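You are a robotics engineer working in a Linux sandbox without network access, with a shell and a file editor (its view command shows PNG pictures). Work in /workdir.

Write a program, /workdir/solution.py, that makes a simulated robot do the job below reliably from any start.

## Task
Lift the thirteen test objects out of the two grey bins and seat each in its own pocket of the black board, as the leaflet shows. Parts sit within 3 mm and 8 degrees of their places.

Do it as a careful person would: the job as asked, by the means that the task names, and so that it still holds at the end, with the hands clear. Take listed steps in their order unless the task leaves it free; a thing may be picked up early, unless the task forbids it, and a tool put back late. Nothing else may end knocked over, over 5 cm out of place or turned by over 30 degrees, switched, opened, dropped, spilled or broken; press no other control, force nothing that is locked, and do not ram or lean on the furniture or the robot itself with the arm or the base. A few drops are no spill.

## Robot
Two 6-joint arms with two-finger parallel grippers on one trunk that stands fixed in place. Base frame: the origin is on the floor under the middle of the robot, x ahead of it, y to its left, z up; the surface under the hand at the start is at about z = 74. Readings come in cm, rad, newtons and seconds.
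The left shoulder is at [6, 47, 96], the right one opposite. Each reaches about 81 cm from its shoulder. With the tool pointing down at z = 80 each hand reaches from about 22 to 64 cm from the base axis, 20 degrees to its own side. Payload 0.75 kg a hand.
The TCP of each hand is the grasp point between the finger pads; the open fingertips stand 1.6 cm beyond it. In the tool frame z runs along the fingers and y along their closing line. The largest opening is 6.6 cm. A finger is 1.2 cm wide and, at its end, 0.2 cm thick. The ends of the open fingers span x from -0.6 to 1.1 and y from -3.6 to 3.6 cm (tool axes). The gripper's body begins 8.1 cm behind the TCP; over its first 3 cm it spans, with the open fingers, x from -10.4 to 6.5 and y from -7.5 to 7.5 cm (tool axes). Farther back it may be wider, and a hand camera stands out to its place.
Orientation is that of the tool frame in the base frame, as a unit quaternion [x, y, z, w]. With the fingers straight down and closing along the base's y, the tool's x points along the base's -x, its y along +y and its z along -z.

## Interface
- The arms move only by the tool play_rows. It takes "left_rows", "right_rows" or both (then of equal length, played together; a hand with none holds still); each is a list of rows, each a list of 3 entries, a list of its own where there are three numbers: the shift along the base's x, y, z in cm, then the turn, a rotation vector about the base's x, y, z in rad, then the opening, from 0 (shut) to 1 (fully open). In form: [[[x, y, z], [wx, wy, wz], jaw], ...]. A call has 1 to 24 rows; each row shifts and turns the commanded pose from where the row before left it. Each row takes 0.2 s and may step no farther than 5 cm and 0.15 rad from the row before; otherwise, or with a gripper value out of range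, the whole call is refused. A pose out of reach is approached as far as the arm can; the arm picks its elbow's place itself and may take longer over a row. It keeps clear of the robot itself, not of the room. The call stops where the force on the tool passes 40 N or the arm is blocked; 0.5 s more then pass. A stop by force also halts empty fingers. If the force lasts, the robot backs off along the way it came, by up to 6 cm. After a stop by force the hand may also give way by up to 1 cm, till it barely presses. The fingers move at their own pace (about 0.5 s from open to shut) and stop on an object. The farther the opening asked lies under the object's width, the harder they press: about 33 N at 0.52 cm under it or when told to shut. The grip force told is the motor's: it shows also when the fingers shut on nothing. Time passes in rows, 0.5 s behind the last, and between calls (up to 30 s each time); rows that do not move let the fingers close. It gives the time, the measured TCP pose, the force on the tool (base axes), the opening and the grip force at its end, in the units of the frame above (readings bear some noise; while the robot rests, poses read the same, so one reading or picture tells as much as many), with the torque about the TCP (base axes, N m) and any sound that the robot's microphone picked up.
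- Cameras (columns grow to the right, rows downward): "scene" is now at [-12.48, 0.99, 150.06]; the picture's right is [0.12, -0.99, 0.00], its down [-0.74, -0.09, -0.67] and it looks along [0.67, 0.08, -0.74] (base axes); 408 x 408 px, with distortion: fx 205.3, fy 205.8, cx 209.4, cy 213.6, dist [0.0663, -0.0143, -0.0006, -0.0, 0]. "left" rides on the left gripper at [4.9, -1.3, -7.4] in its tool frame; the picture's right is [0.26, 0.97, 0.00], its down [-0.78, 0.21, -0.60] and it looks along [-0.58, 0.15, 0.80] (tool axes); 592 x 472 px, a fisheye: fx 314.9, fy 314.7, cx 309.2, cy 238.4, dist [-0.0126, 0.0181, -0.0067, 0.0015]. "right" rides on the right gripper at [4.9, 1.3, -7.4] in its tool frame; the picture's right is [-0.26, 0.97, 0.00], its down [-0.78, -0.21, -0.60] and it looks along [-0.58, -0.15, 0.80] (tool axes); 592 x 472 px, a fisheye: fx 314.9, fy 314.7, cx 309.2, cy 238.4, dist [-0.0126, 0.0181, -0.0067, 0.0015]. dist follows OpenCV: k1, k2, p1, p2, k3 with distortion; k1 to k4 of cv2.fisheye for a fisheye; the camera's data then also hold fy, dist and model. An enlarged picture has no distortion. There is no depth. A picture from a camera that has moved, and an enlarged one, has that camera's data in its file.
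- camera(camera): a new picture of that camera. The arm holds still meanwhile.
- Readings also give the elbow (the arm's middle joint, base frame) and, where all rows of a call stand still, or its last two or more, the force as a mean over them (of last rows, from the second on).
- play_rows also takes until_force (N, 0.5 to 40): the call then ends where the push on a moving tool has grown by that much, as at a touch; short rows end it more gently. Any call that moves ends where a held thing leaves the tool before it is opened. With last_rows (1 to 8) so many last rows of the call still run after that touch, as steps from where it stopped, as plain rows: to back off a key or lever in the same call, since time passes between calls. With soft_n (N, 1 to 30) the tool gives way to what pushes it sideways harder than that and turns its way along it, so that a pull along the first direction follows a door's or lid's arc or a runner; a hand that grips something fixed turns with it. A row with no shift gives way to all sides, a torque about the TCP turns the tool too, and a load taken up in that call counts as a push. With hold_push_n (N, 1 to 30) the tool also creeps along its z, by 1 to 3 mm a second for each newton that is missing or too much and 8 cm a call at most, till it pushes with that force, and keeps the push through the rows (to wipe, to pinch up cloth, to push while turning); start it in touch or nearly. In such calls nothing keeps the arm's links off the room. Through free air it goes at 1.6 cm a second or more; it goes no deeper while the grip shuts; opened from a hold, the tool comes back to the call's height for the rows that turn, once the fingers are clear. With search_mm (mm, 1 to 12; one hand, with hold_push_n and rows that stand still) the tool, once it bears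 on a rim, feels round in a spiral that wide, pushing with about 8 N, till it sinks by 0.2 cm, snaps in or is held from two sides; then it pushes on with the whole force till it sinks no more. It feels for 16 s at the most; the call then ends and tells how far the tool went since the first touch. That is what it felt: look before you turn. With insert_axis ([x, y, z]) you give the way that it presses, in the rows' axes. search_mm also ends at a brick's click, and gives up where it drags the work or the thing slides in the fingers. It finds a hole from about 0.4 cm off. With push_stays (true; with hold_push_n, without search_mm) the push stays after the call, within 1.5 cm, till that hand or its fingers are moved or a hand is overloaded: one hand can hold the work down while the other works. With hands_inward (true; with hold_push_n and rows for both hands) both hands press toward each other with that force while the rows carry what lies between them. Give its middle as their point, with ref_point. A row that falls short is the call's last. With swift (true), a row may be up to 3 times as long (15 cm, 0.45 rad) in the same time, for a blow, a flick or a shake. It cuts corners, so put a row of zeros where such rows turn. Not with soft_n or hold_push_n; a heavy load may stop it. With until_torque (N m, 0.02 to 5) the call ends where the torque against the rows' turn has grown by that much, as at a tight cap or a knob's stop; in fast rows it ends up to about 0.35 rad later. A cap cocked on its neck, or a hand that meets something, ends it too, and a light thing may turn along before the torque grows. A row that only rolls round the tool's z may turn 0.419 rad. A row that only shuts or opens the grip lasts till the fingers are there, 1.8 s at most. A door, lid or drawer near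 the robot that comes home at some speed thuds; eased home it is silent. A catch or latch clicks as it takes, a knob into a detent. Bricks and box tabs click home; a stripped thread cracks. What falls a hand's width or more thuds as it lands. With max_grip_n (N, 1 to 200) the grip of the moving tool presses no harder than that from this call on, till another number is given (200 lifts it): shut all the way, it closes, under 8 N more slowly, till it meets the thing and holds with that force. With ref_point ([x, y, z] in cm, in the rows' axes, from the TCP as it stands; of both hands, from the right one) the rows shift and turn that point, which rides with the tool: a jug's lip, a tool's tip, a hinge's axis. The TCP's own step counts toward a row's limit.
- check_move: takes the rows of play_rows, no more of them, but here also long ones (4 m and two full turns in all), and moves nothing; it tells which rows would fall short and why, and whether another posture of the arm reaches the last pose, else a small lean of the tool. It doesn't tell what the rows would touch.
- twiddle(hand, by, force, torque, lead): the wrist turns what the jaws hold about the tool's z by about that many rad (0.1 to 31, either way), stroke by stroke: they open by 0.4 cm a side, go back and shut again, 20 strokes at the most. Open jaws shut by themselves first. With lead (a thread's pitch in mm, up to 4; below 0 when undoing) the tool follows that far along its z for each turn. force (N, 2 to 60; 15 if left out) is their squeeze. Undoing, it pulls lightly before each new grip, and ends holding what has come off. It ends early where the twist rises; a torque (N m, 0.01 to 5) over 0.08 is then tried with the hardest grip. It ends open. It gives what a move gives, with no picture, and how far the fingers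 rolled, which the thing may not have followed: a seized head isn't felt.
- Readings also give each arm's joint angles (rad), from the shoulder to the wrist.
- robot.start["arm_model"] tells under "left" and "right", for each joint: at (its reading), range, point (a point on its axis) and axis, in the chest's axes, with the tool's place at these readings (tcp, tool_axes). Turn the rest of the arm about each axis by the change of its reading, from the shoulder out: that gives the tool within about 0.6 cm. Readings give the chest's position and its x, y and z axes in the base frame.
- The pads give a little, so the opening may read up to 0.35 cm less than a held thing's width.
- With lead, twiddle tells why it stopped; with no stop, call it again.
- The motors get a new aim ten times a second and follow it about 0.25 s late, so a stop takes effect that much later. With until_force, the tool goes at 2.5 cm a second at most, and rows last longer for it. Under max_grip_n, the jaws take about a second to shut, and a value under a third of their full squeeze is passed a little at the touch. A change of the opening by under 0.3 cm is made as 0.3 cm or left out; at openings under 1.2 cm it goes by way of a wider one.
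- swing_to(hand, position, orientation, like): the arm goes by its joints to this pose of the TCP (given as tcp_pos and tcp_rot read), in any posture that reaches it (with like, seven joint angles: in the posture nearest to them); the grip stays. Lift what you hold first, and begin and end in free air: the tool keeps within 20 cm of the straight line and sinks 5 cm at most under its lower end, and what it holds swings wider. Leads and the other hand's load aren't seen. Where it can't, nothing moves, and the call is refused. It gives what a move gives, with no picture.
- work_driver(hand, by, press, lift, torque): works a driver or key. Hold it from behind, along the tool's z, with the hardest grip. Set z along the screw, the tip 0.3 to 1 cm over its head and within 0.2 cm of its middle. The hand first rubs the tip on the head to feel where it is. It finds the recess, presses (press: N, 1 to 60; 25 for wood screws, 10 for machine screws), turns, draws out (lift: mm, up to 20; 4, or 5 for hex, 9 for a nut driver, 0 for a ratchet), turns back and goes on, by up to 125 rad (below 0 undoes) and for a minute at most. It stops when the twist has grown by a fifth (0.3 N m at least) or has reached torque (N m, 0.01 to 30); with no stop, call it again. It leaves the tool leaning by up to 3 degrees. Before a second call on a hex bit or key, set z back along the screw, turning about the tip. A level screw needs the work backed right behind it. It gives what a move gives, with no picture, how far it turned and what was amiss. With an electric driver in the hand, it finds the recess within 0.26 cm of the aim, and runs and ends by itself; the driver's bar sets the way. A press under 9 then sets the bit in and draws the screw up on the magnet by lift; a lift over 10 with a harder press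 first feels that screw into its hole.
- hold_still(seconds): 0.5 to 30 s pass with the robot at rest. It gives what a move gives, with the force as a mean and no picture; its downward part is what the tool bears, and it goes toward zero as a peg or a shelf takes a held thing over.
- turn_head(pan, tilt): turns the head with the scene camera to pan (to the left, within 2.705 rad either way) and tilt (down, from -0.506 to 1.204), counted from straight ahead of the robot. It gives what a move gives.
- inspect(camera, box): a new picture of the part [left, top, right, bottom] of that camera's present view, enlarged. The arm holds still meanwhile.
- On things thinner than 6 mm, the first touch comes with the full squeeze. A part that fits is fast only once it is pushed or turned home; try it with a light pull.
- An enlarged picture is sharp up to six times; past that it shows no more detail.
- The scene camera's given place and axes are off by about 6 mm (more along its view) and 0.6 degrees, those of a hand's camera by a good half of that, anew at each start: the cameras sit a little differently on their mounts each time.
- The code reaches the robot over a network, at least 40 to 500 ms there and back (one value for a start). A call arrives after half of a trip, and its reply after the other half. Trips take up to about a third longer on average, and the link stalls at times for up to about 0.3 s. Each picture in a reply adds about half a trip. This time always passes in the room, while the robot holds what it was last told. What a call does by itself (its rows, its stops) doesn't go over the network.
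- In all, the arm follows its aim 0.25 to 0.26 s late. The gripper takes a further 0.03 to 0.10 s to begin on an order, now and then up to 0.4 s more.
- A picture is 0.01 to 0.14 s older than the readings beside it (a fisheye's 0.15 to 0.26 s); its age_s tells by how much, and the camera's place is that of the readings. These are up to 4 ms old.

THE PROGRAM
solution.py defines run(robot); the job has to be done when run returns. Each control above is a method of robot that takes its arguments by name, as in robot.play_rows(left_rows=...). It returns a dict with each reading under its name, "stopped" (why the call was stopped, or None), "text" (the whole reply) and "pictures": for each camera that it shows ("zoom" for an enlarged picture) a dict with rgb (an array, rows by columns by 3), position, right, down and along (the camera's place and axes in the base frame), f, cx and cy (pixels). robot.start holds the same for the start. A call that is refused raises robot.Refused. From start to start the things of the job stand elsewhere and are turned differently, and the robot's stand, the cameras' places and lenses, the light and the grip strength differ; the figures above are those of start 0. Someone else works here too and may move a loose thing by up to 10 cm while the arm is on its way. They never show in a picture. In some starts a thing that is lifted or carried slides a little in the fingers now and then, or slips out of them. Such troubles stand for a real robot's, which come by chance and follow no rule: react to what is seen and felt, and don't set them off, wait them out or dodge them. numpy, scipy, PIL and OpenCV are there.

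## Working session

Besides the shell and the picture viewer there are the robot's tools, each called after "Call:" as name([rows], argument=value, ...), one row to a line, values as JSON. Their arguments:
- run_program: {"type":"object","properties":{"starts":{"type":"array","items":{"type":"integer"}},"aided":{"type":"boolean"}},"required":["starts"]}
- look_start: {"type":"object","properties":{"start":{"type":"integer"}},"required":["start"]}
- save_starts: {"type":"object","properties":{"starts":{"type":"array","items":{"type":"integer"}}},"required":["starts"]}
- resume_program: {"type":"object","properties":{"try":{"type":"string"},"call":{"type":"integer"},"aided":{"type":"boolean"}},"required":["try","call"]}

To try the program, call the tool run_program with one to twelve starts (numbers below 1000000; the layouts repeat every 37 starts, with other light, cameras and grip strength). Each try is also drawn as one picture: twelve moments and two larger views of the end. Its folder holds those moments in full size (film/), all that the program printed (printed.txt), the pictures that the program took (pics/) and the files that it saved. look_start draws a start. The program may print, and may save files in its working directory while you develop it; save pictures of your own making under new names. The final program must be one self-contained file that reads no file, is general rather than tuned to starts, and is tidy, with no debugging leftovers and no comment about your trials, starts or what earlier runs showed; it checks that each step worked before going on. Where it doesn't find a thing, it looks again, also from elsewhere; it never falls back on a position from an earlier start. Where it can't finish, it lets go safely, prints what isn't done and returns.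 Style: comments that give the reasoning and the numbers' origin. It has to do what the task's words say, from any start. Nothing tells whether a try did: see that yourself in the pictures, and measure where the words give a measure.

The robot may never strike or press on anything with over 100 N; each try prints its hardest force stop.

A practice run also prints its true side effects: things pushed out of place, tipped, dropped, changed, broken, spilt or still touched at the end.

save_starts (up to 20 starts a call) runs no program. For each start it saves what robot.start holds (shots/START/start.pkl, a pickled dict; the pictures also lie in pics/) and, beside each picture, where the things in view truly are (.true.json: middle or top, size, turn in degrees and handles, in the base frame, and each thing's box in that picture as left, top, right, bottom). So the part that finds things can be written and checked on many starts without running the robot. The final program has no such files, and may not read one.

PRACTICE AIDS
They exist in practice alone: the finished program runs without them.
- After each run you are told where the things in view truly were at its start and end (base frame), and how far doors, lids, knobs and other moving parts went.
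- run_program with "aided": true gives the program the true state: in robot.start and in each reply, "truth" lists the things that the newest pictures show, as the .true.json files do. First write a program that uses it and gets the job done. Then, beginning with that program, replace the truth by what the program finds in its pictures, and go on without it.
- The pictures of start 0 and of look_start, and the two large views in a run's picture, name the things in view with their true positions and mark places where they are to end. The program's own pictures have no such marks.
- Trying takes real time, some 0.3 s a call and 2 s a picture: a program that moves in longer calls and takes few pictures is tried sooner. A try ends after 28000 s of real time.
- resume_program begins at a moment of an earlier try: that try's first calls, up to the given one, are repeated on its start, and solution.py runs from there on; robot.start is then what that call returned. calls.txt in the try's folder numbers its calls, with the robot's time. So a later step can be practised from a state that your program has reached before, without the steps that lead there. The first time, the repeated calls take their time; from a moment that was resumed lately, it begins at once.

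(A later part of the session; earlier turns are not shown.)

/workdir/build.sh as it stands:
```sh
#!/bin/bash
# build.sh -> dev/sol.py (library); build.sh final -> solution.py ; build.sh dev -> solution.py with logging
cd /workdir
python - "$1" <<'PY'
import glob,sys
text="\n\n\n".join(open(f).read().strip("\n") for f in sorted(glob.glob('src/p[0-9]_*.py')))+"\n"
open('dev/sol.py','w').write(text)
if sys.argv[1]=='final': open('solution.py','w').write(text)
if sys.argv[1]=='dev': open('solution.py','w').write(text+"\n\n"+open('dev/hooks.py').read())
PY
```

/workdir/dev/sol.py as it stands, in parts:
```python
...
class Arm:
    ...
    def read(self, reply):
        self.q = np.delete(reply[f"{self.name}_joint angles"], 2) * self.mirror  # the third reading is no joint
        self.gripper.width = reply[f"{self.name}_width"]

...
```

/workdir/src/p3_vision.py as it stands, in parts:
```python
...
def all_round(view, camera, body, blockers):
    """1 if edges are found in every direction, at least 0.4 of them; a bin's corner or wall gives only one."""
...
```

```bash
cd /workdir; cat src/p3_vision.py
```

```text
# ----------------------------------------------------------------------------------------------
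# Vision. There is no depth, so poses come from laying the models' edges on the pictures' edges.
# ----------------------------------------------------------------------------------------------

FIXED = np.full(6, 1e-4)  # the spread of a pose that a fit is to leave alone


def spread(shift, angle):
    """Standard deviations of a pose, from one or three in cm and one or three in degrees."""
    return np.maximum(np.r_[np.broadcast_to(shift, 3), np.broadcast_to(angle, 3) * DEG], 1e-4)


class Body:
    """A model, or a camera, at an uncertain pose. A fit moves T, held toward `expected`."""

    def __init__(self, model, T, sigma=FIXED):
        self.model, self.T, self.expected = model, T, T
        self.prior = self.covariance = np.diag(sigma ** 2) if sigma.ndim == 1 else sigma
        self.support = self.shown = 0.0  # shares of its edge samples: found of those in view, in view of all
        self.evidence = 0.0  # samples found less half of those missed, which ranks rival poses in one picture
        self.score = 0.0  # of a find in a search: its support, marked down where it is hidden or unlike the part

    @property
    def lumps(self):
        return [lump.at(self.T) for lump in self.model.lumps]


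class View:
    """One picture with its lens."""

    BINS = 12  # directions that edges are sorted into for coarse searches

    def __init__(self, picture):
        self.rgb = np.asarray(picture["rgb"])
        self.size = np.array(self.rgb.shape[1::-1])
        self.f = np.array([picture["f"], picture.get("fy", picture["f"])])
        self.centre = np.array([picture["cx"], picture["cy"]]) - 0.5  # given for pixel corners
        self.fisheye = picture["dist"] if picture.get("model") == "fisheye" else None
        u, _, v = np.linalg.svd(np.c_[picture["right"], picture["down"], picture["along"]])
        self.given = pose(u @ v, picture["position"])
        self.smooth = cv2.GaussianBlur(self.rgb.astype(np.float32), (0, 0), 0.8)
        self.small = cv2.pyrDown(self.smooth)
        logs = np.log(self.small + 12)
        self.slopes = [cv2.Sobel(logs, -1, dx, 1 - dx, scale=1 / 4) for dx in (1, 0)]
        self.maps, self.white, self.colour_blind = {}, np.zeros(3), False
        self.free = np.ones(self.small.shape[:2], np.uint8)  # 0 where the picture is explained already
        # Most of a picture is plain, so its median slope is that of its grain.
        self.grain = np.median(length(self.smooth[2::3, ::3] - self.smooth[:-2:3, ::3]))

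    def pixels(self, camera, points):
        """Where points show; a hand camera's lens follows OpenCV's fisheye model."""
        local = (points - camera[:3, 3]) @ camera[:3, :3]
        if self.fisheye is None:
            scale = 1 / np.maximum(local[..., 2], 1e-3)
        else:
            off_axis = np.hypot(local[..., 0], local[..., 1]) + 1e-9
            angle = np.minimum(np.arctan2(off_axis, local[..., 2]), 1.5)
            scale = angle * np.polyval([*self.fisheye[::-1], 1], angle ** 2) / off_axis
        return local[..., :2] * scale[..., None] * self.f + self.centre

    def contains(self, uv, border=4):
        return ((uv >= border) & (uv < self.size - 1 - border)).all(-1)

    def cells(self, uv):
        """Row and column in the half-size maps."""
        return tuple(np.moveaxis(np.clip(uv / 2 + 0.5, 0, self.size // 2 - 1).astype(int), -1, 0)[::-1])

    def chromas(self, uv):
        return chroma(self.small[self.cells(uv)]) - self.white

    def without(self, camera, bodies, blockers):
        """This view with the edges of known bodies, and all that the blockers cover, left out."""
        rest, marks = copy.copy(self), Marks(self, camera, bodies, blockers, spacing=2)
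        rest.maps, rest.free = {}, self.free.copy()
        for row, column, gain in zip(*self.cells(marks.uv), marks.gain):
            cv2.circle(rest.free, (column, row), int(1.5 + 0.1 * gain), 0, -1)  # 2 mm to either side
        for lump in blockers:
            edges = lump.corners + np.linspace(0, 1, 5)[:, None, None, None] * (lump.corners[:, None] - lump.corners)
            cv2.fillConvexPoly(rest.free, cv2.convexHull(np.int32(self.pixels(camera, edges.reshape(-1, 3)) / 2)), 0)
        return rest

    def edge_map(self, key):
        """For each direction, how clearly an edge with this key lies within 2 px, at half size."""
        if tuple(key) not in self.maps:
            gx, gy = (-slope @ (key if key.any() else LIGHTER).astype(np.float32) for slope in self.slopes)
            size = np.hypot(gx, gy) + 1e-6
            # Strength levels off at a change of 6 to 10 per cent, so that no bright edge outvotes many faint ones.
            strength = self.free * size ** 2 / (size ** 2 + (0.1 if key.any() else 0.06) ** 2)
            layers = []
            for angle in np.arange(self.BINS) * 2 * np.pi / self.BINS:
                agree = (gx * float(np.cos(angle)) + gy * float(np.sin(angle))) / size
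                agree = np.maximum(agree, 0) ** 2 if key.any() else agree ** 2
                layers.append(cv2.dilate(strength * (agree * agree) ** 2, np.ones((3, 3))))
            self.maps[tuple(key)] = cv2.blur(np.dstack(layers), (2, 2), anchor=(0, 0))
        return self.maps[tuple(key)]


class Marks:
    """The edge samples of some bodies that a view should show."""

    def __init__(self, view, camera, bodies, blockers=(), spacing=4):
        self.view, self.camera, eye = view, camera, camera[:3, 3]
        lumps = [body.lumps if len(bodies) > 1 else [] for body in bodies]
        parts, self.totals = [np.zeros((0, 10))], np.ones(len(bodies))
        for i, body in enumerate(bodies):
            local_eye = moved(inverse(body.T), eye)
            rows = body.model.edges(local_eye, np.clip(spacing * np.linalg.norm(local_eye) / view.f[0], 0.1, 0.7))
            self.totals[i] = max(len(rows), 1)
            rows = np.c_[moved(body.T, rows[:, :3]), rows[:, 3:6] @ body.T[:3, :3].T, rows[:, 6:], [i] * len(rows)]
            uv = view.pixels(camera, rows[:, :3])
            rows = rows[view.contains(uv) & (view.free[view.cells(uv)] > 0)]
            if len(rows):
                others = [lump for k, group in enumerate(lumps) if k != i for lump in group]
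                parts.append(rows[~hidden([*others, *blockers], eye, rows[:, :3], 0.12)])
        rows = np.vstack(parts)
        self.points, self.keys, self.owner = rows[:, :3], rows[:, 6:9] * (not view.colour_blind), rows[:, 9].astype(int)
        self.uv = view.pixels(camera, self.points)
        tangent = unit(view.pixels(camera, self.points + 0.01 * rows[:, 3:6]) - self.uv)
        self.normal = np.c_[tangent[:, 1], -tangent[:, 0]]
        outward = unit(np.cross(rows[:, 3:6], self.points - eye))
        self.gain = ((view.pixels(camera, self.points + 0.01 * outward) - self.uv) * self.normal).sum(1) / 0.01
        self.gradient = outward * self.gain[:, None]  # px across the edge for each cm that the point moves
        self.noise = np.hypot(0.4, 0.02 * self.gain)  # 0.4 px in the picture, 0.2 mm in the models

    def sweep(self, uv):
        """Mean edge strength under the samples, for many placings uv[placing, sample]."""
        view, total = self.view, np.zeros(len(uv))
        direction = np.rint(np.arctan2(self.normal[:, 1], self.normal[:, 0]) / (2 * np.pi) * view.BINS).astype(int)
        v, u = view.cells(uv - 1)  # the maps' blur shifts them by half a cell
        keys, group = np.unique(self.keys, axis=0, return_inverse=True)
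        for k, key in enumerate(keys):
            own = group == k
            total += view.edge_map(key)[v[:, own], u[:, own], direction[own] % view.BINS].sum(1)
        return total / max(len(direction), 1)

    def seek(self, window):
        """The offset across each sample of the likeliest edge within its window, and that edge's strength."""
        steps = np.arange(-int(window.max()) - 3, int(window.max()) + 4.0)
        line = self.uv[:, None] + self.normal[:, None] * steps[:, None]
        aside = self.normal[:, None, ::-1] * [1, -1]
        profile = sum(cv2.remap(self.view.smooth, (line + k * aside).astype(np.float32), None, cv2.INTER_LINEAR,
                                borderMode=cv2.BORDER_REPLICATE) for k in (-1.2, 0, 1.2)) / 3
        # The edge's place is taken from the plain values, because logarithms pull it to the dark side.
        slope = length(profile[:, 2:] - profile[:, :-2])
        logs = np.log(profile + 12)
        change = logs[:, :-4] - logs[:, 4:]
        size = np.where(self.keys.any(1)[:, None], (change * self.keys[:, None]).sum(2), length(change))
        before, middle, after = slope[:, :-2], slope[:, 1:-1], slope[:, 2:]
        # An edge is a peak of the slope at twice the grain, with a change of at least 4 per cent.
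        peak = (middle > before) & (middle >= after) & (middle > 2 * self.view.grain) & (size > 0.04)
        strength = np.where(peak, size / (np.abs(size) + 0.15), 0)
        bend = np.minimum(before - 2 * middle + after, -1e-6)
        offset = steps[2:-2] + np.clip(0.5 * (before - after) / bend, -0.5, 0.5)  # the top of a parabola
        share = np.abs(offset) / window[:, None]
        likely = strength * np.exp(-1.5 * share ** 2) * (share < 1)
        best = np.arange(len(likely)), likely.argmax(1)
        return offset[best], strength[best] * (likely[best] > 0)


def agreement(offset, strength, noise):
    """1 for each sample that has a clear edge within its noise, falling to 0 for one that has none."""
    return np.minimum(2 * strength, 1) * np.exp(-0.5 * (offset / (1.5 * noise)) ** 4)


def fit(views, camera, bodies, blockers=(), looseness=1.0, rounds=5):
    """Moves the camera and the bodies till their edges lie on the views' (robust Gauss-Newton).

    Edges are first sought as far off as `looseness` times the poses' spreads allow, then ever nearer.
    Blockers are lumps in the camera's frame. Returns the share of the samples that found their edge."""
    every = [*bodies, camera]
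    prior = block_diag(*[body.prior for body in every])
    stiffness = information = np.linalg.inv(prior)
    found, seen, total = np.zeros((3, len(bodies)))
    for narrowing in np.r_[2.5 * looseness * 0.5 ** np.arange(rounds - 1), 0]:
        lumps, rows = [lump.at(camera.T) for lump in blockers], []
        for view in views:
            marks = Marks(view, camera.T, bodies, lumps)
            total = marks.totals
            if len(marks.uv) < 3:
                continue
            J = np.zeros((len(marks.uv), len(every), 6))
            arms = marks.points - np.array([body.T[:3, 3] for body in bodies])[marks.owner]
            J[np.arange(len(J)), marks.owner] = np.c_[marks.gradient, np.cross(arms, marks.gradient)]
            J[:, -1] = -np.c_[marks.gradient, np.cross(marks.points - camera.T[:3, 3], marks.gradient)]
            J = J.reshape(len(J), -1)
            window = np.minimum(np.hypot(narrowing * np.sqrt(((J @ prior) * J).sum(1)), 4 * marks.noise), 24)
            rows.append((J, marks.noise, window, marks.owner, *marks.seek(window)))
        if not rows:
            break
        J, noise, window, owner, offset, strength = (np.concatenate(column) for column in zip(*rows))
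        seen = np.bincount(owner, minlength=len(bodies))
        # Neighbouring samples share their errors: a body counts as 40 independent ones at most.
        weight = strength / noise ** 2 * np.minimum(1, 40 / seen[owner])
        pull = stiffness @ np.concatenate([gap(body.expected, body.T) for body in every])
        step = np.zeros(len(prior))
        for _ in range(4):
            robust = weight / (1 + ((offset - J @ step) / (0.4 * window)) ** 2) ** 2
            information = stiffness + J.T @ (J * robust[:, None])
            step = np.linalg.solve(information, pull + J.T @ (robust * offset))
        for body, own in zip(every, step.reshape(-1, 6)):
            body.T = nudged(body.T, own)
        found = np.bincount(owner, agreement(offset - J @ step, strength, noise), len(bodies))
    covariance = np.linalg.inv(information)
    for i, body in enumerate(every):
        body.covariance = covariance[6 * i:6 * i + 6, 6 * i:6 * i + 6]
    for body, hits, count, full in zip(bodies, found, seen, total):
        body.support, body.shown = min(hits / max(count, 1) / body.model.CLARITY, 1), count / full
        body.evidence = hits - (count - hits) / 2
    return found.sum() / (seen.sum() + 15)  # a handful of samples proves nothing


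def grid(*spans):
    """All combinations of steps within +- reach, for each (reach, step)."""
    return np.array(list(itertools.product(*[np.arange(-int(reach / step), int(reach / step) + 1) * step
                                             for reach, step in spans])))


def aim_camera(view, camera, bodies, blockers, reach):
    """The likeliest few poses of a camera that may be up to `reach` times its spread off.

    Of its six ways to move, only the three that shift the picture most are swept."""
    marks = Marks(view, camera.T, bodies, [lump.at(camera.T) for lump in blockers], spacing=9)
    if len(marks.uv) < 10:
        return []
    ways = np.linalg.cholesky(camera.prior).T
    rates = np.array([view.pixels(nudged(camera.T, 0.01 * way), marks.points) - marks.uv for way in ways]) / 0.01
    mix, sizes, _ = np.linalg.svd(rates.reshape(6, -1) / len(marks.uv) ** 0.5, full_matrices=False)
    offsets = grid(*[(reach, max(3 / size, reach / 22)) for size in sizes[:3]])
    offsets = offsets[length(offsets) <= reach] @ mix.T[:3]
    scores = np.concatenate([marks.sweep(marks.uv + np.tensordot(batch, rates, 1))
                             for batch in np.array_split(offsets, 1 + len(offsets) // 2000)])
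    scores *= 1 - 0.1 * (length(offsets) / reach) ** 2
    best = np.argsort(-scores)[:200]
    return distinct(zip(scores[best], nudged(camera.T, offsets[best] @ ways)), 3, 0.3)


def best_shift(view, camera, model, T, shifts, blockers=(), spacing=5):
    """The score and pose of the best of some small shifts of a model."""
    marks = Marks(view, camera, [Body(model, T)], blockers, spacing)
    if len(marks.uv) < 0.3 * marks.totals[0]:
        return 0.0, T
    rates = np.array([view.pixels(camera, marks.points + 0.01 * axis) - marks.uv for axis in np.eye(3)]) / 0.01
    scores = marks.sweep(marks.uv + np.tensordot(shifts, rates, 1)) * min(1, 0.4 + len(marks.uv) / marks.totals[0])
    return scores.max(), shifted(T, shifts[scores.argmax()])


def distinct(candidates, count, apart):
    """The best few of (score, pose) that differ by `apart` cm, counting 1 cm for each 20 degrees."""
    kept = []
    for _, T in sorted(candidates, key=lambda c: -c[0]):
        if all(np.linalg.norm(gap(T, other) * [1, 1, 1, 3, 3, 3]) > apart for other in kept):
            kept.append(T)
        if len(kept) == count:
            break
    return kept


def find_board(view, camera, board):
    """Sweeps all of the table that both arms reach for the pockets of a board that faces them, then fits it."""
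    shifts = at_height(grid((5, 0.5), (5, 0.5)), 0)
    candidates = [best_shift(view, camera, board, flat_pose(x, y, board.TOP_Z, yaw * DEG), shifts, spacing=3)
                  for x in (45, 55, 65) for y in (-20, -10, 0, 10, 20) for yaw in range(-102, -77, 3)]
    bodies = [Body(board, T, spread((0.5, 0.5, 0.5), (0.5, 0.5, 2))) for T in distinct(candidates, 3, 2)]
    for body in bodies:
        fit([view], Body(None, camera), [body])
    return max(bodies, key=lambda body: body.support)


def find_bin(view, camera, near):
    """Sweeps the table round the pose `near` for a bin's rim."""
    shifts = at_height(grid((6, 0.2), (6, 0.2)), 0)
    return distinct([best_shift(view, camera, Bin(), near @ flat_pose(0, 0, 0, yaw * DEG), shifts, spacing=3)
                     for yaw in range(-10, 11, 2)], 1, 0)[0]


def colour_match(solid, chromas):
    """1 for the solid's own colour, falling off quickly with hue and slowly with saturation, which light changes."""
    if not solid.coloured:
        return np.exp(-0.5 * (np.linalg.norm(chromas - solid.chroma, axis=-1) / 0.16) ** 4)
    along = chromas @ solid.key
    hue = np.arctan2(np.linalg.norm(chromas - along[..., None] * solid.key, axis=-1), along)
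    saturation = np.log(np.maximum(along, 1e-3) / np.linalg.norm(solid.chroma))
    return np.exp(-0.5 * (hue / (16 * DEG)) ** 2 - 0.5 * (saturation / 0.4) ** 2)


def own_colour(view, camera, body, blockers):
    """How well the pixels inside the body's outline have its colour."""
    points = np.vstack([moved(body.T, lump.centre + 0.6 * (lump.corners - lump.centre)) for lump in body.model.lumps])
    points = points[view.contains(view.pixels(camera, points)) & ~hidden(blockers, camera[:3, 3], points, 0)]
    if len(points) < 2:
        return 0.5
    return np.median(colour_match(body.model, view.chromas(view.pixels(camera, points))))


def all_round(view, camera, body, blockers):
    """1 if edges are found in every direction, at least 0.4 of them; a bin's corner or wall gives only one."""
    marks = Marks(view, camera, [body], blockers)
    if len(marks.uv) < 3:
        return 0.0
    facing = (marks.normal @ ring(1, n=13, span=np.pi).T) ** 4
    found = agreement(*marks.seek(4 * marks.noise), marks.noise) @ facing / (facing.sum(0) + 1)
    return min(1, found.min() / 0.4)


def find_part(solid, view, camera, spots, downs, sigma, lumps):
    """Candidates for a solid that rests at one of the spots (x, y, floor) among some lumps, refined and scored."""
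    middles = spots + UP * min(solid.height / 2, 1.4)
    uv = view.pixels(camera, middles)
    # A spot is worth trying if it has the solid's colour, and a fifth of an outline's worth of edges round it.
    radius = solid.hull.radius * view.f[0] / length(middles - camera[:3, 3])
    sums = cv2.integral(np.uint8(view.edge_map(solid.key).max(2) > 0.4))
    (top, left), (bottom, right) = view.cells(uv - radius[:, None]), view.cells(uv + radius[:, None])
    edginess = (sums[bottom, right] - sums[top, right] - sums[bottom, left] + sums[top, left]) / radius
    worth = view.contains(uv) & (edginess > 2) & (colour_match(solid, view.chromas(uv)) > 0.15)
    if not worth.any():
        return []
    # Within a cell the line of sight changes by 3 degrees either way, so one outline serves all of it.
    spots, cell = spots[worth], 0.11 * length(spots[worth].mean(0) - camera[:3, 3])
    _, group = np.unique(np.c_[np.floor(spots[:, :2] / cell), spots[:, 2]], axis=0, return_inverse=True)
    ways = [(down, yaw) for down in downs for yaw in solid.yaws(down, 12 * DEG)]
    candidates = []
    # An outline takes about a millisecond, so with many ways to lie only the edgiest cells are tried.
    for k in sorted(set(group), key=lambda k: -edginess[worth][group == k].max())[:max(6000 // len(ways), 20)]:
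        middle = spots[group == k].mean(0)
        candidates += [best_shift(view, camera, solid, solid.resting(down, *middle, yaw), spots[group == k] - middle)
                       for down, yaw in ways]
    candidates = [(score, T) for score, T in candidates if score > 0.15]
    in_camera = [lump.at(inverse(camera)) for lump in lumps]

    def refined(T):
        body = Body(solid, T, sigma)
        fit([view], Body(None, camera), [body], in_camera, rounds=4)
        body.score = body.support * min(1, 0.3 + body.shown) * (0.4 + 0.6 * own_colour(view, camera, body, lumps))
        body.score *= 1 if solid.coloured else all_round(view, camera, body, in_camera)
        return body

    bodies = sorted(map(refined, distinct(candidates, min(8 + 2 * len(downs), 20), 0.9)), key=lambda body: -body.score)
    # A fit can lock on to a shadow, or to the wrong one of two parallel edges, so weak ones are begun again from
    # up to 1.2 cm and 8 degrees aside.
    steps = [np.r_[x, y, 0, 0, 0, 8 * DEG * (-1) ** i] for i, (x, y) in enumerate(grid((1.21, 0.6), (1.21, 0.6)))]
    weak = bodies[:2] if bodies and bodies[0].score < 0.8 else []
    return bodies + [refined(nudged(body.T, step)) for body in weak for step in steps]
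```

```bash
cd /workdir; python - <<'E'
p='src/p3_vision.py'
s=open(p).read()
s=s.replace("""        body.score *= 1 if solid.coloured else all_round(view, camera, body, in_camera)
""","""        if solid.axial and not solid.coloured:  # two parallel lines make most of such an outline
            body.score *= all_round(view, camera, body, in_camera)
""")
open(p,'w').write(s)
E
./build.sh; cat dev/sv.py; cd dev; (OMP_NUM_THREADS=1 python sv.py 0 > sv0e.txt 2>&1 & OMP_NUM_THREADS=1 python sv.py 1 > sv1e.txt 2>&1; wait) > /dev/null 2>&1 &
```

```text
"""Replay the survey on the saved scene pictures of all runs; list every part's best score in each bin."""
import glob,json,os,sys,pickle,time
from vl import *
def pic(f):
    d=json.load(open(f[:-4]+'.json')); d['rgb']=cv2.imread(f)[:,:,::-1].copy(); return d
class Fake:
    def __init__(s,run):
        fs=sorted(glob.glob(f'/workdir/runs/{run}/pics/*.png'))
        s.scene=[f for f in fs if 'scene' in f][1:]; s.zoom=[f for f in fs if 'zoom' in f]
        s.start=pickle.load(open('/workdir/shots/0/start.pkl','rb'))
    def turn_head(s,**k): pass
    def camera(s,camera): return {'pictures':{'scene':pic(s.scene.pop(0))}}
    def inspect(s,camera,box): return {'pictures':{'zoom':pic(s.zoom.pop(0))}}
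RIGHT={'cross block','triangle block','test cube','wooden spool','test bar','rubber slab'}
def runs():
    return [r for r in sorted(os.listdir('/workdir/runs')) if int(r[:3])>=17 and r[:3] not in('021','030') and len(glob.glob(f'/workdir/runs/{r}/pics/*zoom.png'))>=4]
if __name__=='__main__':
    import sol
    rs=runs() if len(sys.argv)<2 or sys.argv[1].isdigit() else sys.argv[1:]
    if len(sys.argv)>1 and sys.argv[1].isdigit(): rs=rs[int(sys.argv[1])::2]
    orig=sol.find_part
    for r in rs:
        log=[]
        def fp(solid,*a):
            out=orig(solid,*a); log.append((solid,out)); return out
        sol.find_part=fp
        j=Job(Fake(r)); t=time.time()
        try: j.survey()
        except Exception as e: print(r,'FAIL',repr(e)); continue
        y0=j.board.T[1,3]; txt=''
        for s in SOLIDS:
            c=[(b.score,b.T[1,3]<y0,b) for o,out in log if o is s for b in out]
            good=max([x[0] for x in c if x[1]==(s.name in RIGHT)],default=0); bad=max([x[0] for x in c if x[1]!=(s.name in RIGHT)],default=0)
            wrong=s not in j.parts or (j.parts[s].T[1,3]<y0)!=(s.name in RIGHT)
            if wrong or bad>0.45 or good<0.7: txt+=f" {s.name.split()[-1] if s.name.startswith(('test','wood','steel','rub','small')) else s.name[:5]} {good:.2f}/{bad:.2f}{' WRONG '+str(j.parts[s].T[:3,3].round(1) if s in j.parts else None) if wrong else ''};"
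        print(r,f'{time.time()-t:.0f}s',txt,flush=True)
```

```bash
cd /workdir; cat src/p6_workplace.py
```

```text
# ----------------------------------------------------------------------------------------------
# The workplace: what stands where, and the looks that tell it.
# ----------------------------------------------------------------------------------------------

# How far a part may be from where it was last seen: on a level floor, askew, and in its pocket's play.
LEVEL = spread((0.15, 0.15, 0.02), (0.3, 0.3, 2))
ASKEW = spread(0.25, 4)
SEATED = spread((0.06, 0.06, 0.03), (0.5, 0.5, 1.5))
# The robot's own base, with the room that it keeps round it according to check_move.
ROBOT_BASE = Convex([(x, y, z) for y in (-62, 62) for x, z in ((5, 74), (5, 83), (19.5, 83), (21.5, 79), (21.5, 74))])


def placed(solid, T, sigma):
    """A part at rest. Turns mean nothing for the ball, whose grips are counted from no turn."""
    if isinstance(solid, Ball):
        return Body(solid, pose(t=T[:3, 3]), sigma * [1, 1, 1, 1e-3, 1e-3, 1e-3])
    return Body(solid, T, sigma)


class Workplace:
    """A right fit finds 0.7 to 1 of its edge samples and a wrong one mostly under half; hence the bounds on support."""

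    def __init__(self, robot):
        self.robot, self.arms = robot, [Arm(robot, "left"), Arm(robot, "right")]
        self.board, self.bins, self.scene, self.wide = None, [], None, None
        self.parts = {}  # the parts that rest somewhere known, as Bodies
        self.seated = set()
        self.last_seen = {}  # where each missing part was
        self.mirages = []  # (solid, position) of finds that a closer look didn't bear out
        self.casts = {}  # each camera's colour cast

    def seat(self, solid):
        return self.board.T @ self.board.model.seat(solid)

    def bodies(self, without=()):
        return [self.board, *self.bins, *[part for solid, part in self.parts.items() if solid not in without]]

    def terrain(self, without=()):
        if self.board is None:
            return Terrain([])
        floors = [Convex(np.vstack([at_height(box.model.floor, z) for z in (0, -1)])).at(box.T) for box in self.bins]
        # The leaflet leans back from at least 2 cm behind the board; this wedge takes it in wherever it stands.
        leaflet = Convex([(x, y, z) for x in (-38, 38) for y, z in ((12.5, -2), (27, 25), (35, 25), (35, -2))])
        lumps = [lump for body in self.bodies(without) for lump in body.lumps]
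        return Terrain([*lumps, *floors, leaflet.at(self.board.T), ROBOT_BASE])

    def lose(self, solid, position):
        self.parts.pop(solid, None)
        self.seated.discard(solid)
        self.last_seen[solid] = np.r_[position[:2], Board.TOP_Z]

    def doubt(self, solid):
        """Drops a find, which from now on only a hand camera can bring back."""
        self.mirages.append((solid, self.parts[solid].T[:3, 3]))
        self.lose(*self.mirages[-1])

    def tint(self, name, view, camera):
        """Gives a view its camera's colour cast, taken from the board and the bins, which are nearly neutral."""
        uv = view.pixels(camera, np.vstack([moved(body.T, at_height(grid((10, 1), (10, 1)), 0))
                                            for body in (self.board, *self.bins)]))
        if view.contains(uv).sum() > 200:
            self.casts[name] = np.median(view.chromas(uv[view.contains(uv)]), 0) - chroma((128, 131, 136))
        view.white = self.casts.get(name, view.white)
        return view

    def search(self, view, camera, solids, middle, half, askew=False, blockers=(), least=0.55):
        """Seeks some parts in a square round `middle`. A find that scores over `least` replaces what was known."""
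        step = 2.3 * length(middle - camera[:3, 3]) / view.f[0]  # 2.3 px, about what the edge maps bridge
        spots = at_height(grid((half, step), (half, step)) + middle[:2], TABLE_Z)
        spots = spots[moved(inverse(self.board.T), spots)[:, 1] < 13]  # farther back is the leaflet, with its pictures
        for body, outline in [(self.board, self.board.model.outline)] + [(box, box.model.floor) for box in self.bins]:
            spots[inside(outline, moved(inverse(body.T), spots)), 2] = body.T[2, 3]
        sigma = spread(0.4, 8) if askew else spread((0.25, 0.25, 0.03), (0.5, 0.5, 6))
        sought = set(solids)

        def rank(body):
            """Of two finds that score alike, the one nearer to where the part was is the likelier."""
            return 0.01 * length(body.T[:3, 3] - self.last_seen.get(body.model, body.T[:3, 3])) - body.score

        def downs(solid):
            """A part that has never been seen is first sought upright, as the kit is set out."""
            return solid.slants() if askew else solid.downs if solid in self.last_seen else solid.downs[:1]

        def believed(body):
            """Much else is grey, and there are many ways to lie askew; higher scores keep chance likenesses out."""
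            refuted = not blockers and any(solid is body.model and length(body.T[:3, 3] - spot) < 1.5
                                           for solid, spot in self.mirages)
            bound = least + 0.05 * (not body.model.coloured) + 0.15 * askew
            return body.score > bound and not refuted and self.has_room(body, sought, askew)

        # Coloured parts come first; what they explain can't then be taken for a grey one.
        for coloured in sorted({solid.coloured for solid in solids}, reverse=True):
            known = self.bodies(sought)
            rest = view if coloured else view.without(camera, known, blockers)
            lumps = [*blockers, *[lump for body in known[1:] for lump in body.lumps]]
            candidates = [body for solid in solids if solid.coloured == coloured
                          for body in find_part(solid, rest, camera, spots, downs(solid), sigma, lumps)]
            for body in sorted(candidates, key=rank):
                if body.model in sought and believed(body):
                    self.parts[body.model] = placed(body.model, body.T, ASKEW if askew else LEVEL)
                    sought.discard(body.model)
        return not sought

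    def has_room(self, part, without, askew):
        """Whether a part reaches no deeper into other things than a fit can be off; askew, it may dip into a pocket."""
        points = np.vstack([lump.centre + share * (lump.corners - lump.centre)
                            for lump in part.lumps for share in (0.3, 0.65, 1)])
        return all(lump.distance(points).min() > (-0.12 if body in self.bins and not askew else -0.5)
                   for body in self.bodies(without) if not (askew and body is self.board) for lump in body.lumps)

    # The scene camera.

    def zoom(self, point, half):
        """An enlarged picture that takes in `half` cm to either side of a point; it is sharp up to six times."""
        middle = self.wide.pixels(self.scene.T, np.array(point, float))
        depth = self.scene.T[:3, 2] @ (point - self.scene.T[:3, 3])
        size = max(half * self.wide.f[0] / depth, self.wide.size[0] / 12)
        left, top = np.clip(middle - size, 0, self.wide.size - 2 * size)
        box = [int(round(side)) for side in (left, top, left + 2 * size, top + 2 * size)]
        return View(self.robot.inspect(camera="scene", box=box)["pictures"]["zoom"])

    def find_fixtures(self, pan):
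        """Seeks the board and the bins with the head turned by `pan`. Returns a view of each bin if all are found."""
        self.robot.turn_head(pan=pan, tilt=0.85)  # down at the table 55 cm ahead, in the middle of the arms' reach
        self.wide = View(self.robot.camera(camera="scene")["pictures"]["scene"])
        self.scene = Body(None, self.wide.given, spread(0.8, 0.6))  # as the robot's description says
        found = find_board(self.zoom(np.array([55, 50 * pan, Board.TOP_Z]), 38), self.scene.T, Board())
        if found.support < 0.6:
            return None
        # The board is level and of known height, so what the fit says otherwise is the camera's error.
        level = flat_pose(*found.T[:2, 3], Board.TOP_Z, np.arctan2(found.T[1, 0], found.T[0, 0]))
        self.scene.T = level @ inverse(found.T) @ self.scene.T
        sides = [level @ pose(t=(x, 0, Bin.FLOOR_Z - Board.TOP_Z)) for x in (-Bin.OFFSET, Bin.OFFSET)]
        views, sigma = [self.zoom(T[:3, 3], 20) for T in (level, *sides)], spread((1, 1, 0), (0, 0, 1))
        board = Body(found.model, level, sigma)
        bins = [Body(Bin(), find_bin(view, self.scene.T, side), sigma) for view, side in zip(views[1:], sides)]
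        fit(views, self.scene, [board, *bins], looseness=0.3)
        if min(box.support for box in bins) < 0.35:  # their grey rims are faint against the table
            return None
        self.board, *self.bins = (Body(body.model, body.T) for body in (board, *bins))
        self.seated = board.model.filled
        return views[1:]

    def survey(self):
        """Finds the board, the bins and the parts. The board's measured pose anchors all other poses."""
        views = self.find_fixtures(0) or self.find_fixtures(0.25) or self.find_fixtures(-0.25)
        if not views:
            raise Trouble("the board and its bins aren't in sight")
        # A weak find in one bin is believed only if the other has nothing better.
        for least, (view, box) in itertools.product((0.7, 0.55), zip(views, self.bins)):
            missing = [solid for solid in SOLIDS if solid not in self.parts]
            view = self.tint("scene", view, self.scene.T)
            self.search(view, self.scene.T, missing, box.T[:3, 3], 13, least=least)

    # The hand cameras.

    def picture(self, arm):
        return View(self.robot.camera(camera=arm.name)["pictures"][arm.name])

    def fingers(self, arm):
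        """The fingers, in the hand camera's frame."""
        return [lump.at(inverse(arm.mount)) for lump in arm.gripper.lumps]

    def calibrate(self, arm):
        """Finds where the camera sits on its mount, from the outlines of the open fingers."""
        # It is off by "a good half" of the scene camera's 6 mm, and most along its view.
        view, camera = self.picture(arm), Body(None, arm.mount, spread((0.25, 0.25, 0.35), 0.15))
        shifts = grid((0.7, 0.07), (0.7, 0.07), (0.9, 0.15))
        camera.T = inverse(best_shift(view, camera.T, arm.gripper, np.eye(4), shifts)[1]) @ camera.T
        if fit([view], camera, [Body(arm.gripper, np.eye(4))], looseness=0.3) < 0.5:
            return False
        arm.mount = camera.T
        return True

    def measure_cargo(self, arm, view):
        """Finds how the part lies in the fingers. It can slide between the pads and swing about them."""
        solid, last, camera = arm.cargo.model, arm.cargo.T, Body(None, arm.mount)
        blockers = [*arm.gripper.lumps, self.board.model.rim.at(inverse(arm.tool) @ self.board.T)]
        lumps = [lump.at(inverse(arm.mount)) for lump in blockers]
        swings = 0 if isinstance(solid, Ball) else 1
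        loose = spread((0.25, 0.08, 0.25), swings * np.array([1.5, 4, 2.5]))
        picked = spread((0.06, 0.05, 0.06), swings * np.array([1.5, 1.5, 2]))  # how well a pick tells the pose
        # Its pocket's floor has the part's colour, so poses are judged by edges of any colour.
        plain = copy.copy(view)
        plain.colour_blind = True

        def judged(T):
            body = Body(solid, T, loose / 10)
            fit([plain], camera, [body], lumps, 0, 2)
            return body

        def fitted(T, sigma, looseness):
            body = Body(solid, T, sigma)
            fit([view], camera, [body], lumps, looseness)
            return judged(body.T)

        def better(known, rival):
            """Slides are rare, so a rival has to be clearly better."""
            return rival if rival.evidence > 1.15 * known.evidence and rival.support > known.support + 0.15 else known

        best = better(judged(last) if arm.cargo.support else fitted(last, picked, 2), fitted(last, loose, 0.5))
        if best.support < max(0.88 * arm.cargo.support, 0.7):
            # It seems to have slid, so all that the pads could still hold is swept.
            shifts = grid((2, 0.09), (0, 1), (2, 0.09))
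            turns = np.vstack([grid((0, 1), (swings * 48, 4), (0, 1)),
                               grid((swings * 16, 8), (0, 1), (swings * 16, 8))]) * DEG
            candidates = [best_shift(view, arm.mount, solid, T, shifts, blockers, 8)
                          for T in nudged(last, np.c_[0 * turns, turns])]
            rivals = [fitted(T, loose, 0.3) for T in distinct(candidates, 8, 0.4)]
            best = better(best, max(rivals, key=lambda body: body.evidence))
        arm.cargo = best

    def look(self, arm):
        """Takes a hand picture; learns where the hand truly is, and where the parts in view are."""
        view, blockers = self.picture(arm), self.fingers(arm)
        if arm.cargo:
            self.measure_cargo(arm, view)
            blockers += [lump.at(inverse(arm.mount)) for lump in arm.cargo.lumps]
        camera, bodies = arm.expected_camera(), self.bodies()
        sure = camera.prior.diagonal()[3:].max() < (1.2 * DEG) ** 2  # near enough for a fit without a sweep

        def fitted(T, looseness):
            camera.T = T
            for body in bodies:
                body.T = body.expected
            return fit([view], camera, bodies, blockers, looseness)

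        if not sure or fitted(camera.expected, 1.0) < 0.4:
            unmoved = Body(None, camera.expected, camera.prior)
            starts = (T for reach in (3.5, 8) for T in aim_camera(view, unmoved, bodies, blockers, reach))
            # Where little is in view, the expected pose is worth more than a poor match elsewhere.
            if not any(fitted(T, 0.7) > 0.55 for T in starts):
                fitted(camera.expected, 0.5)
                if not sure:
                    camera.T, camera.covariance = camera.expected, camera.prior
                    for body in bodies:
                        body.support = 0.0
        arm.learn(camera)
        # A loose part that showed well is now known better than before.
        for solid, part in self.parts.items():
            part.T = part.expected = part.T if part.support > 0.45 and solid not in self.seated else part.expected
        return self.tint(arm.name, view, camera.T)

    def hand_search(self, arm, view, solids, middle, **options):
        blockers = [lump.at(arm.tool) for lump in arm.gripper.lumps]
        return self.search(view, arm.tool @ arm.mount, solids, middle, 12, blockers=blockers, **options)
```

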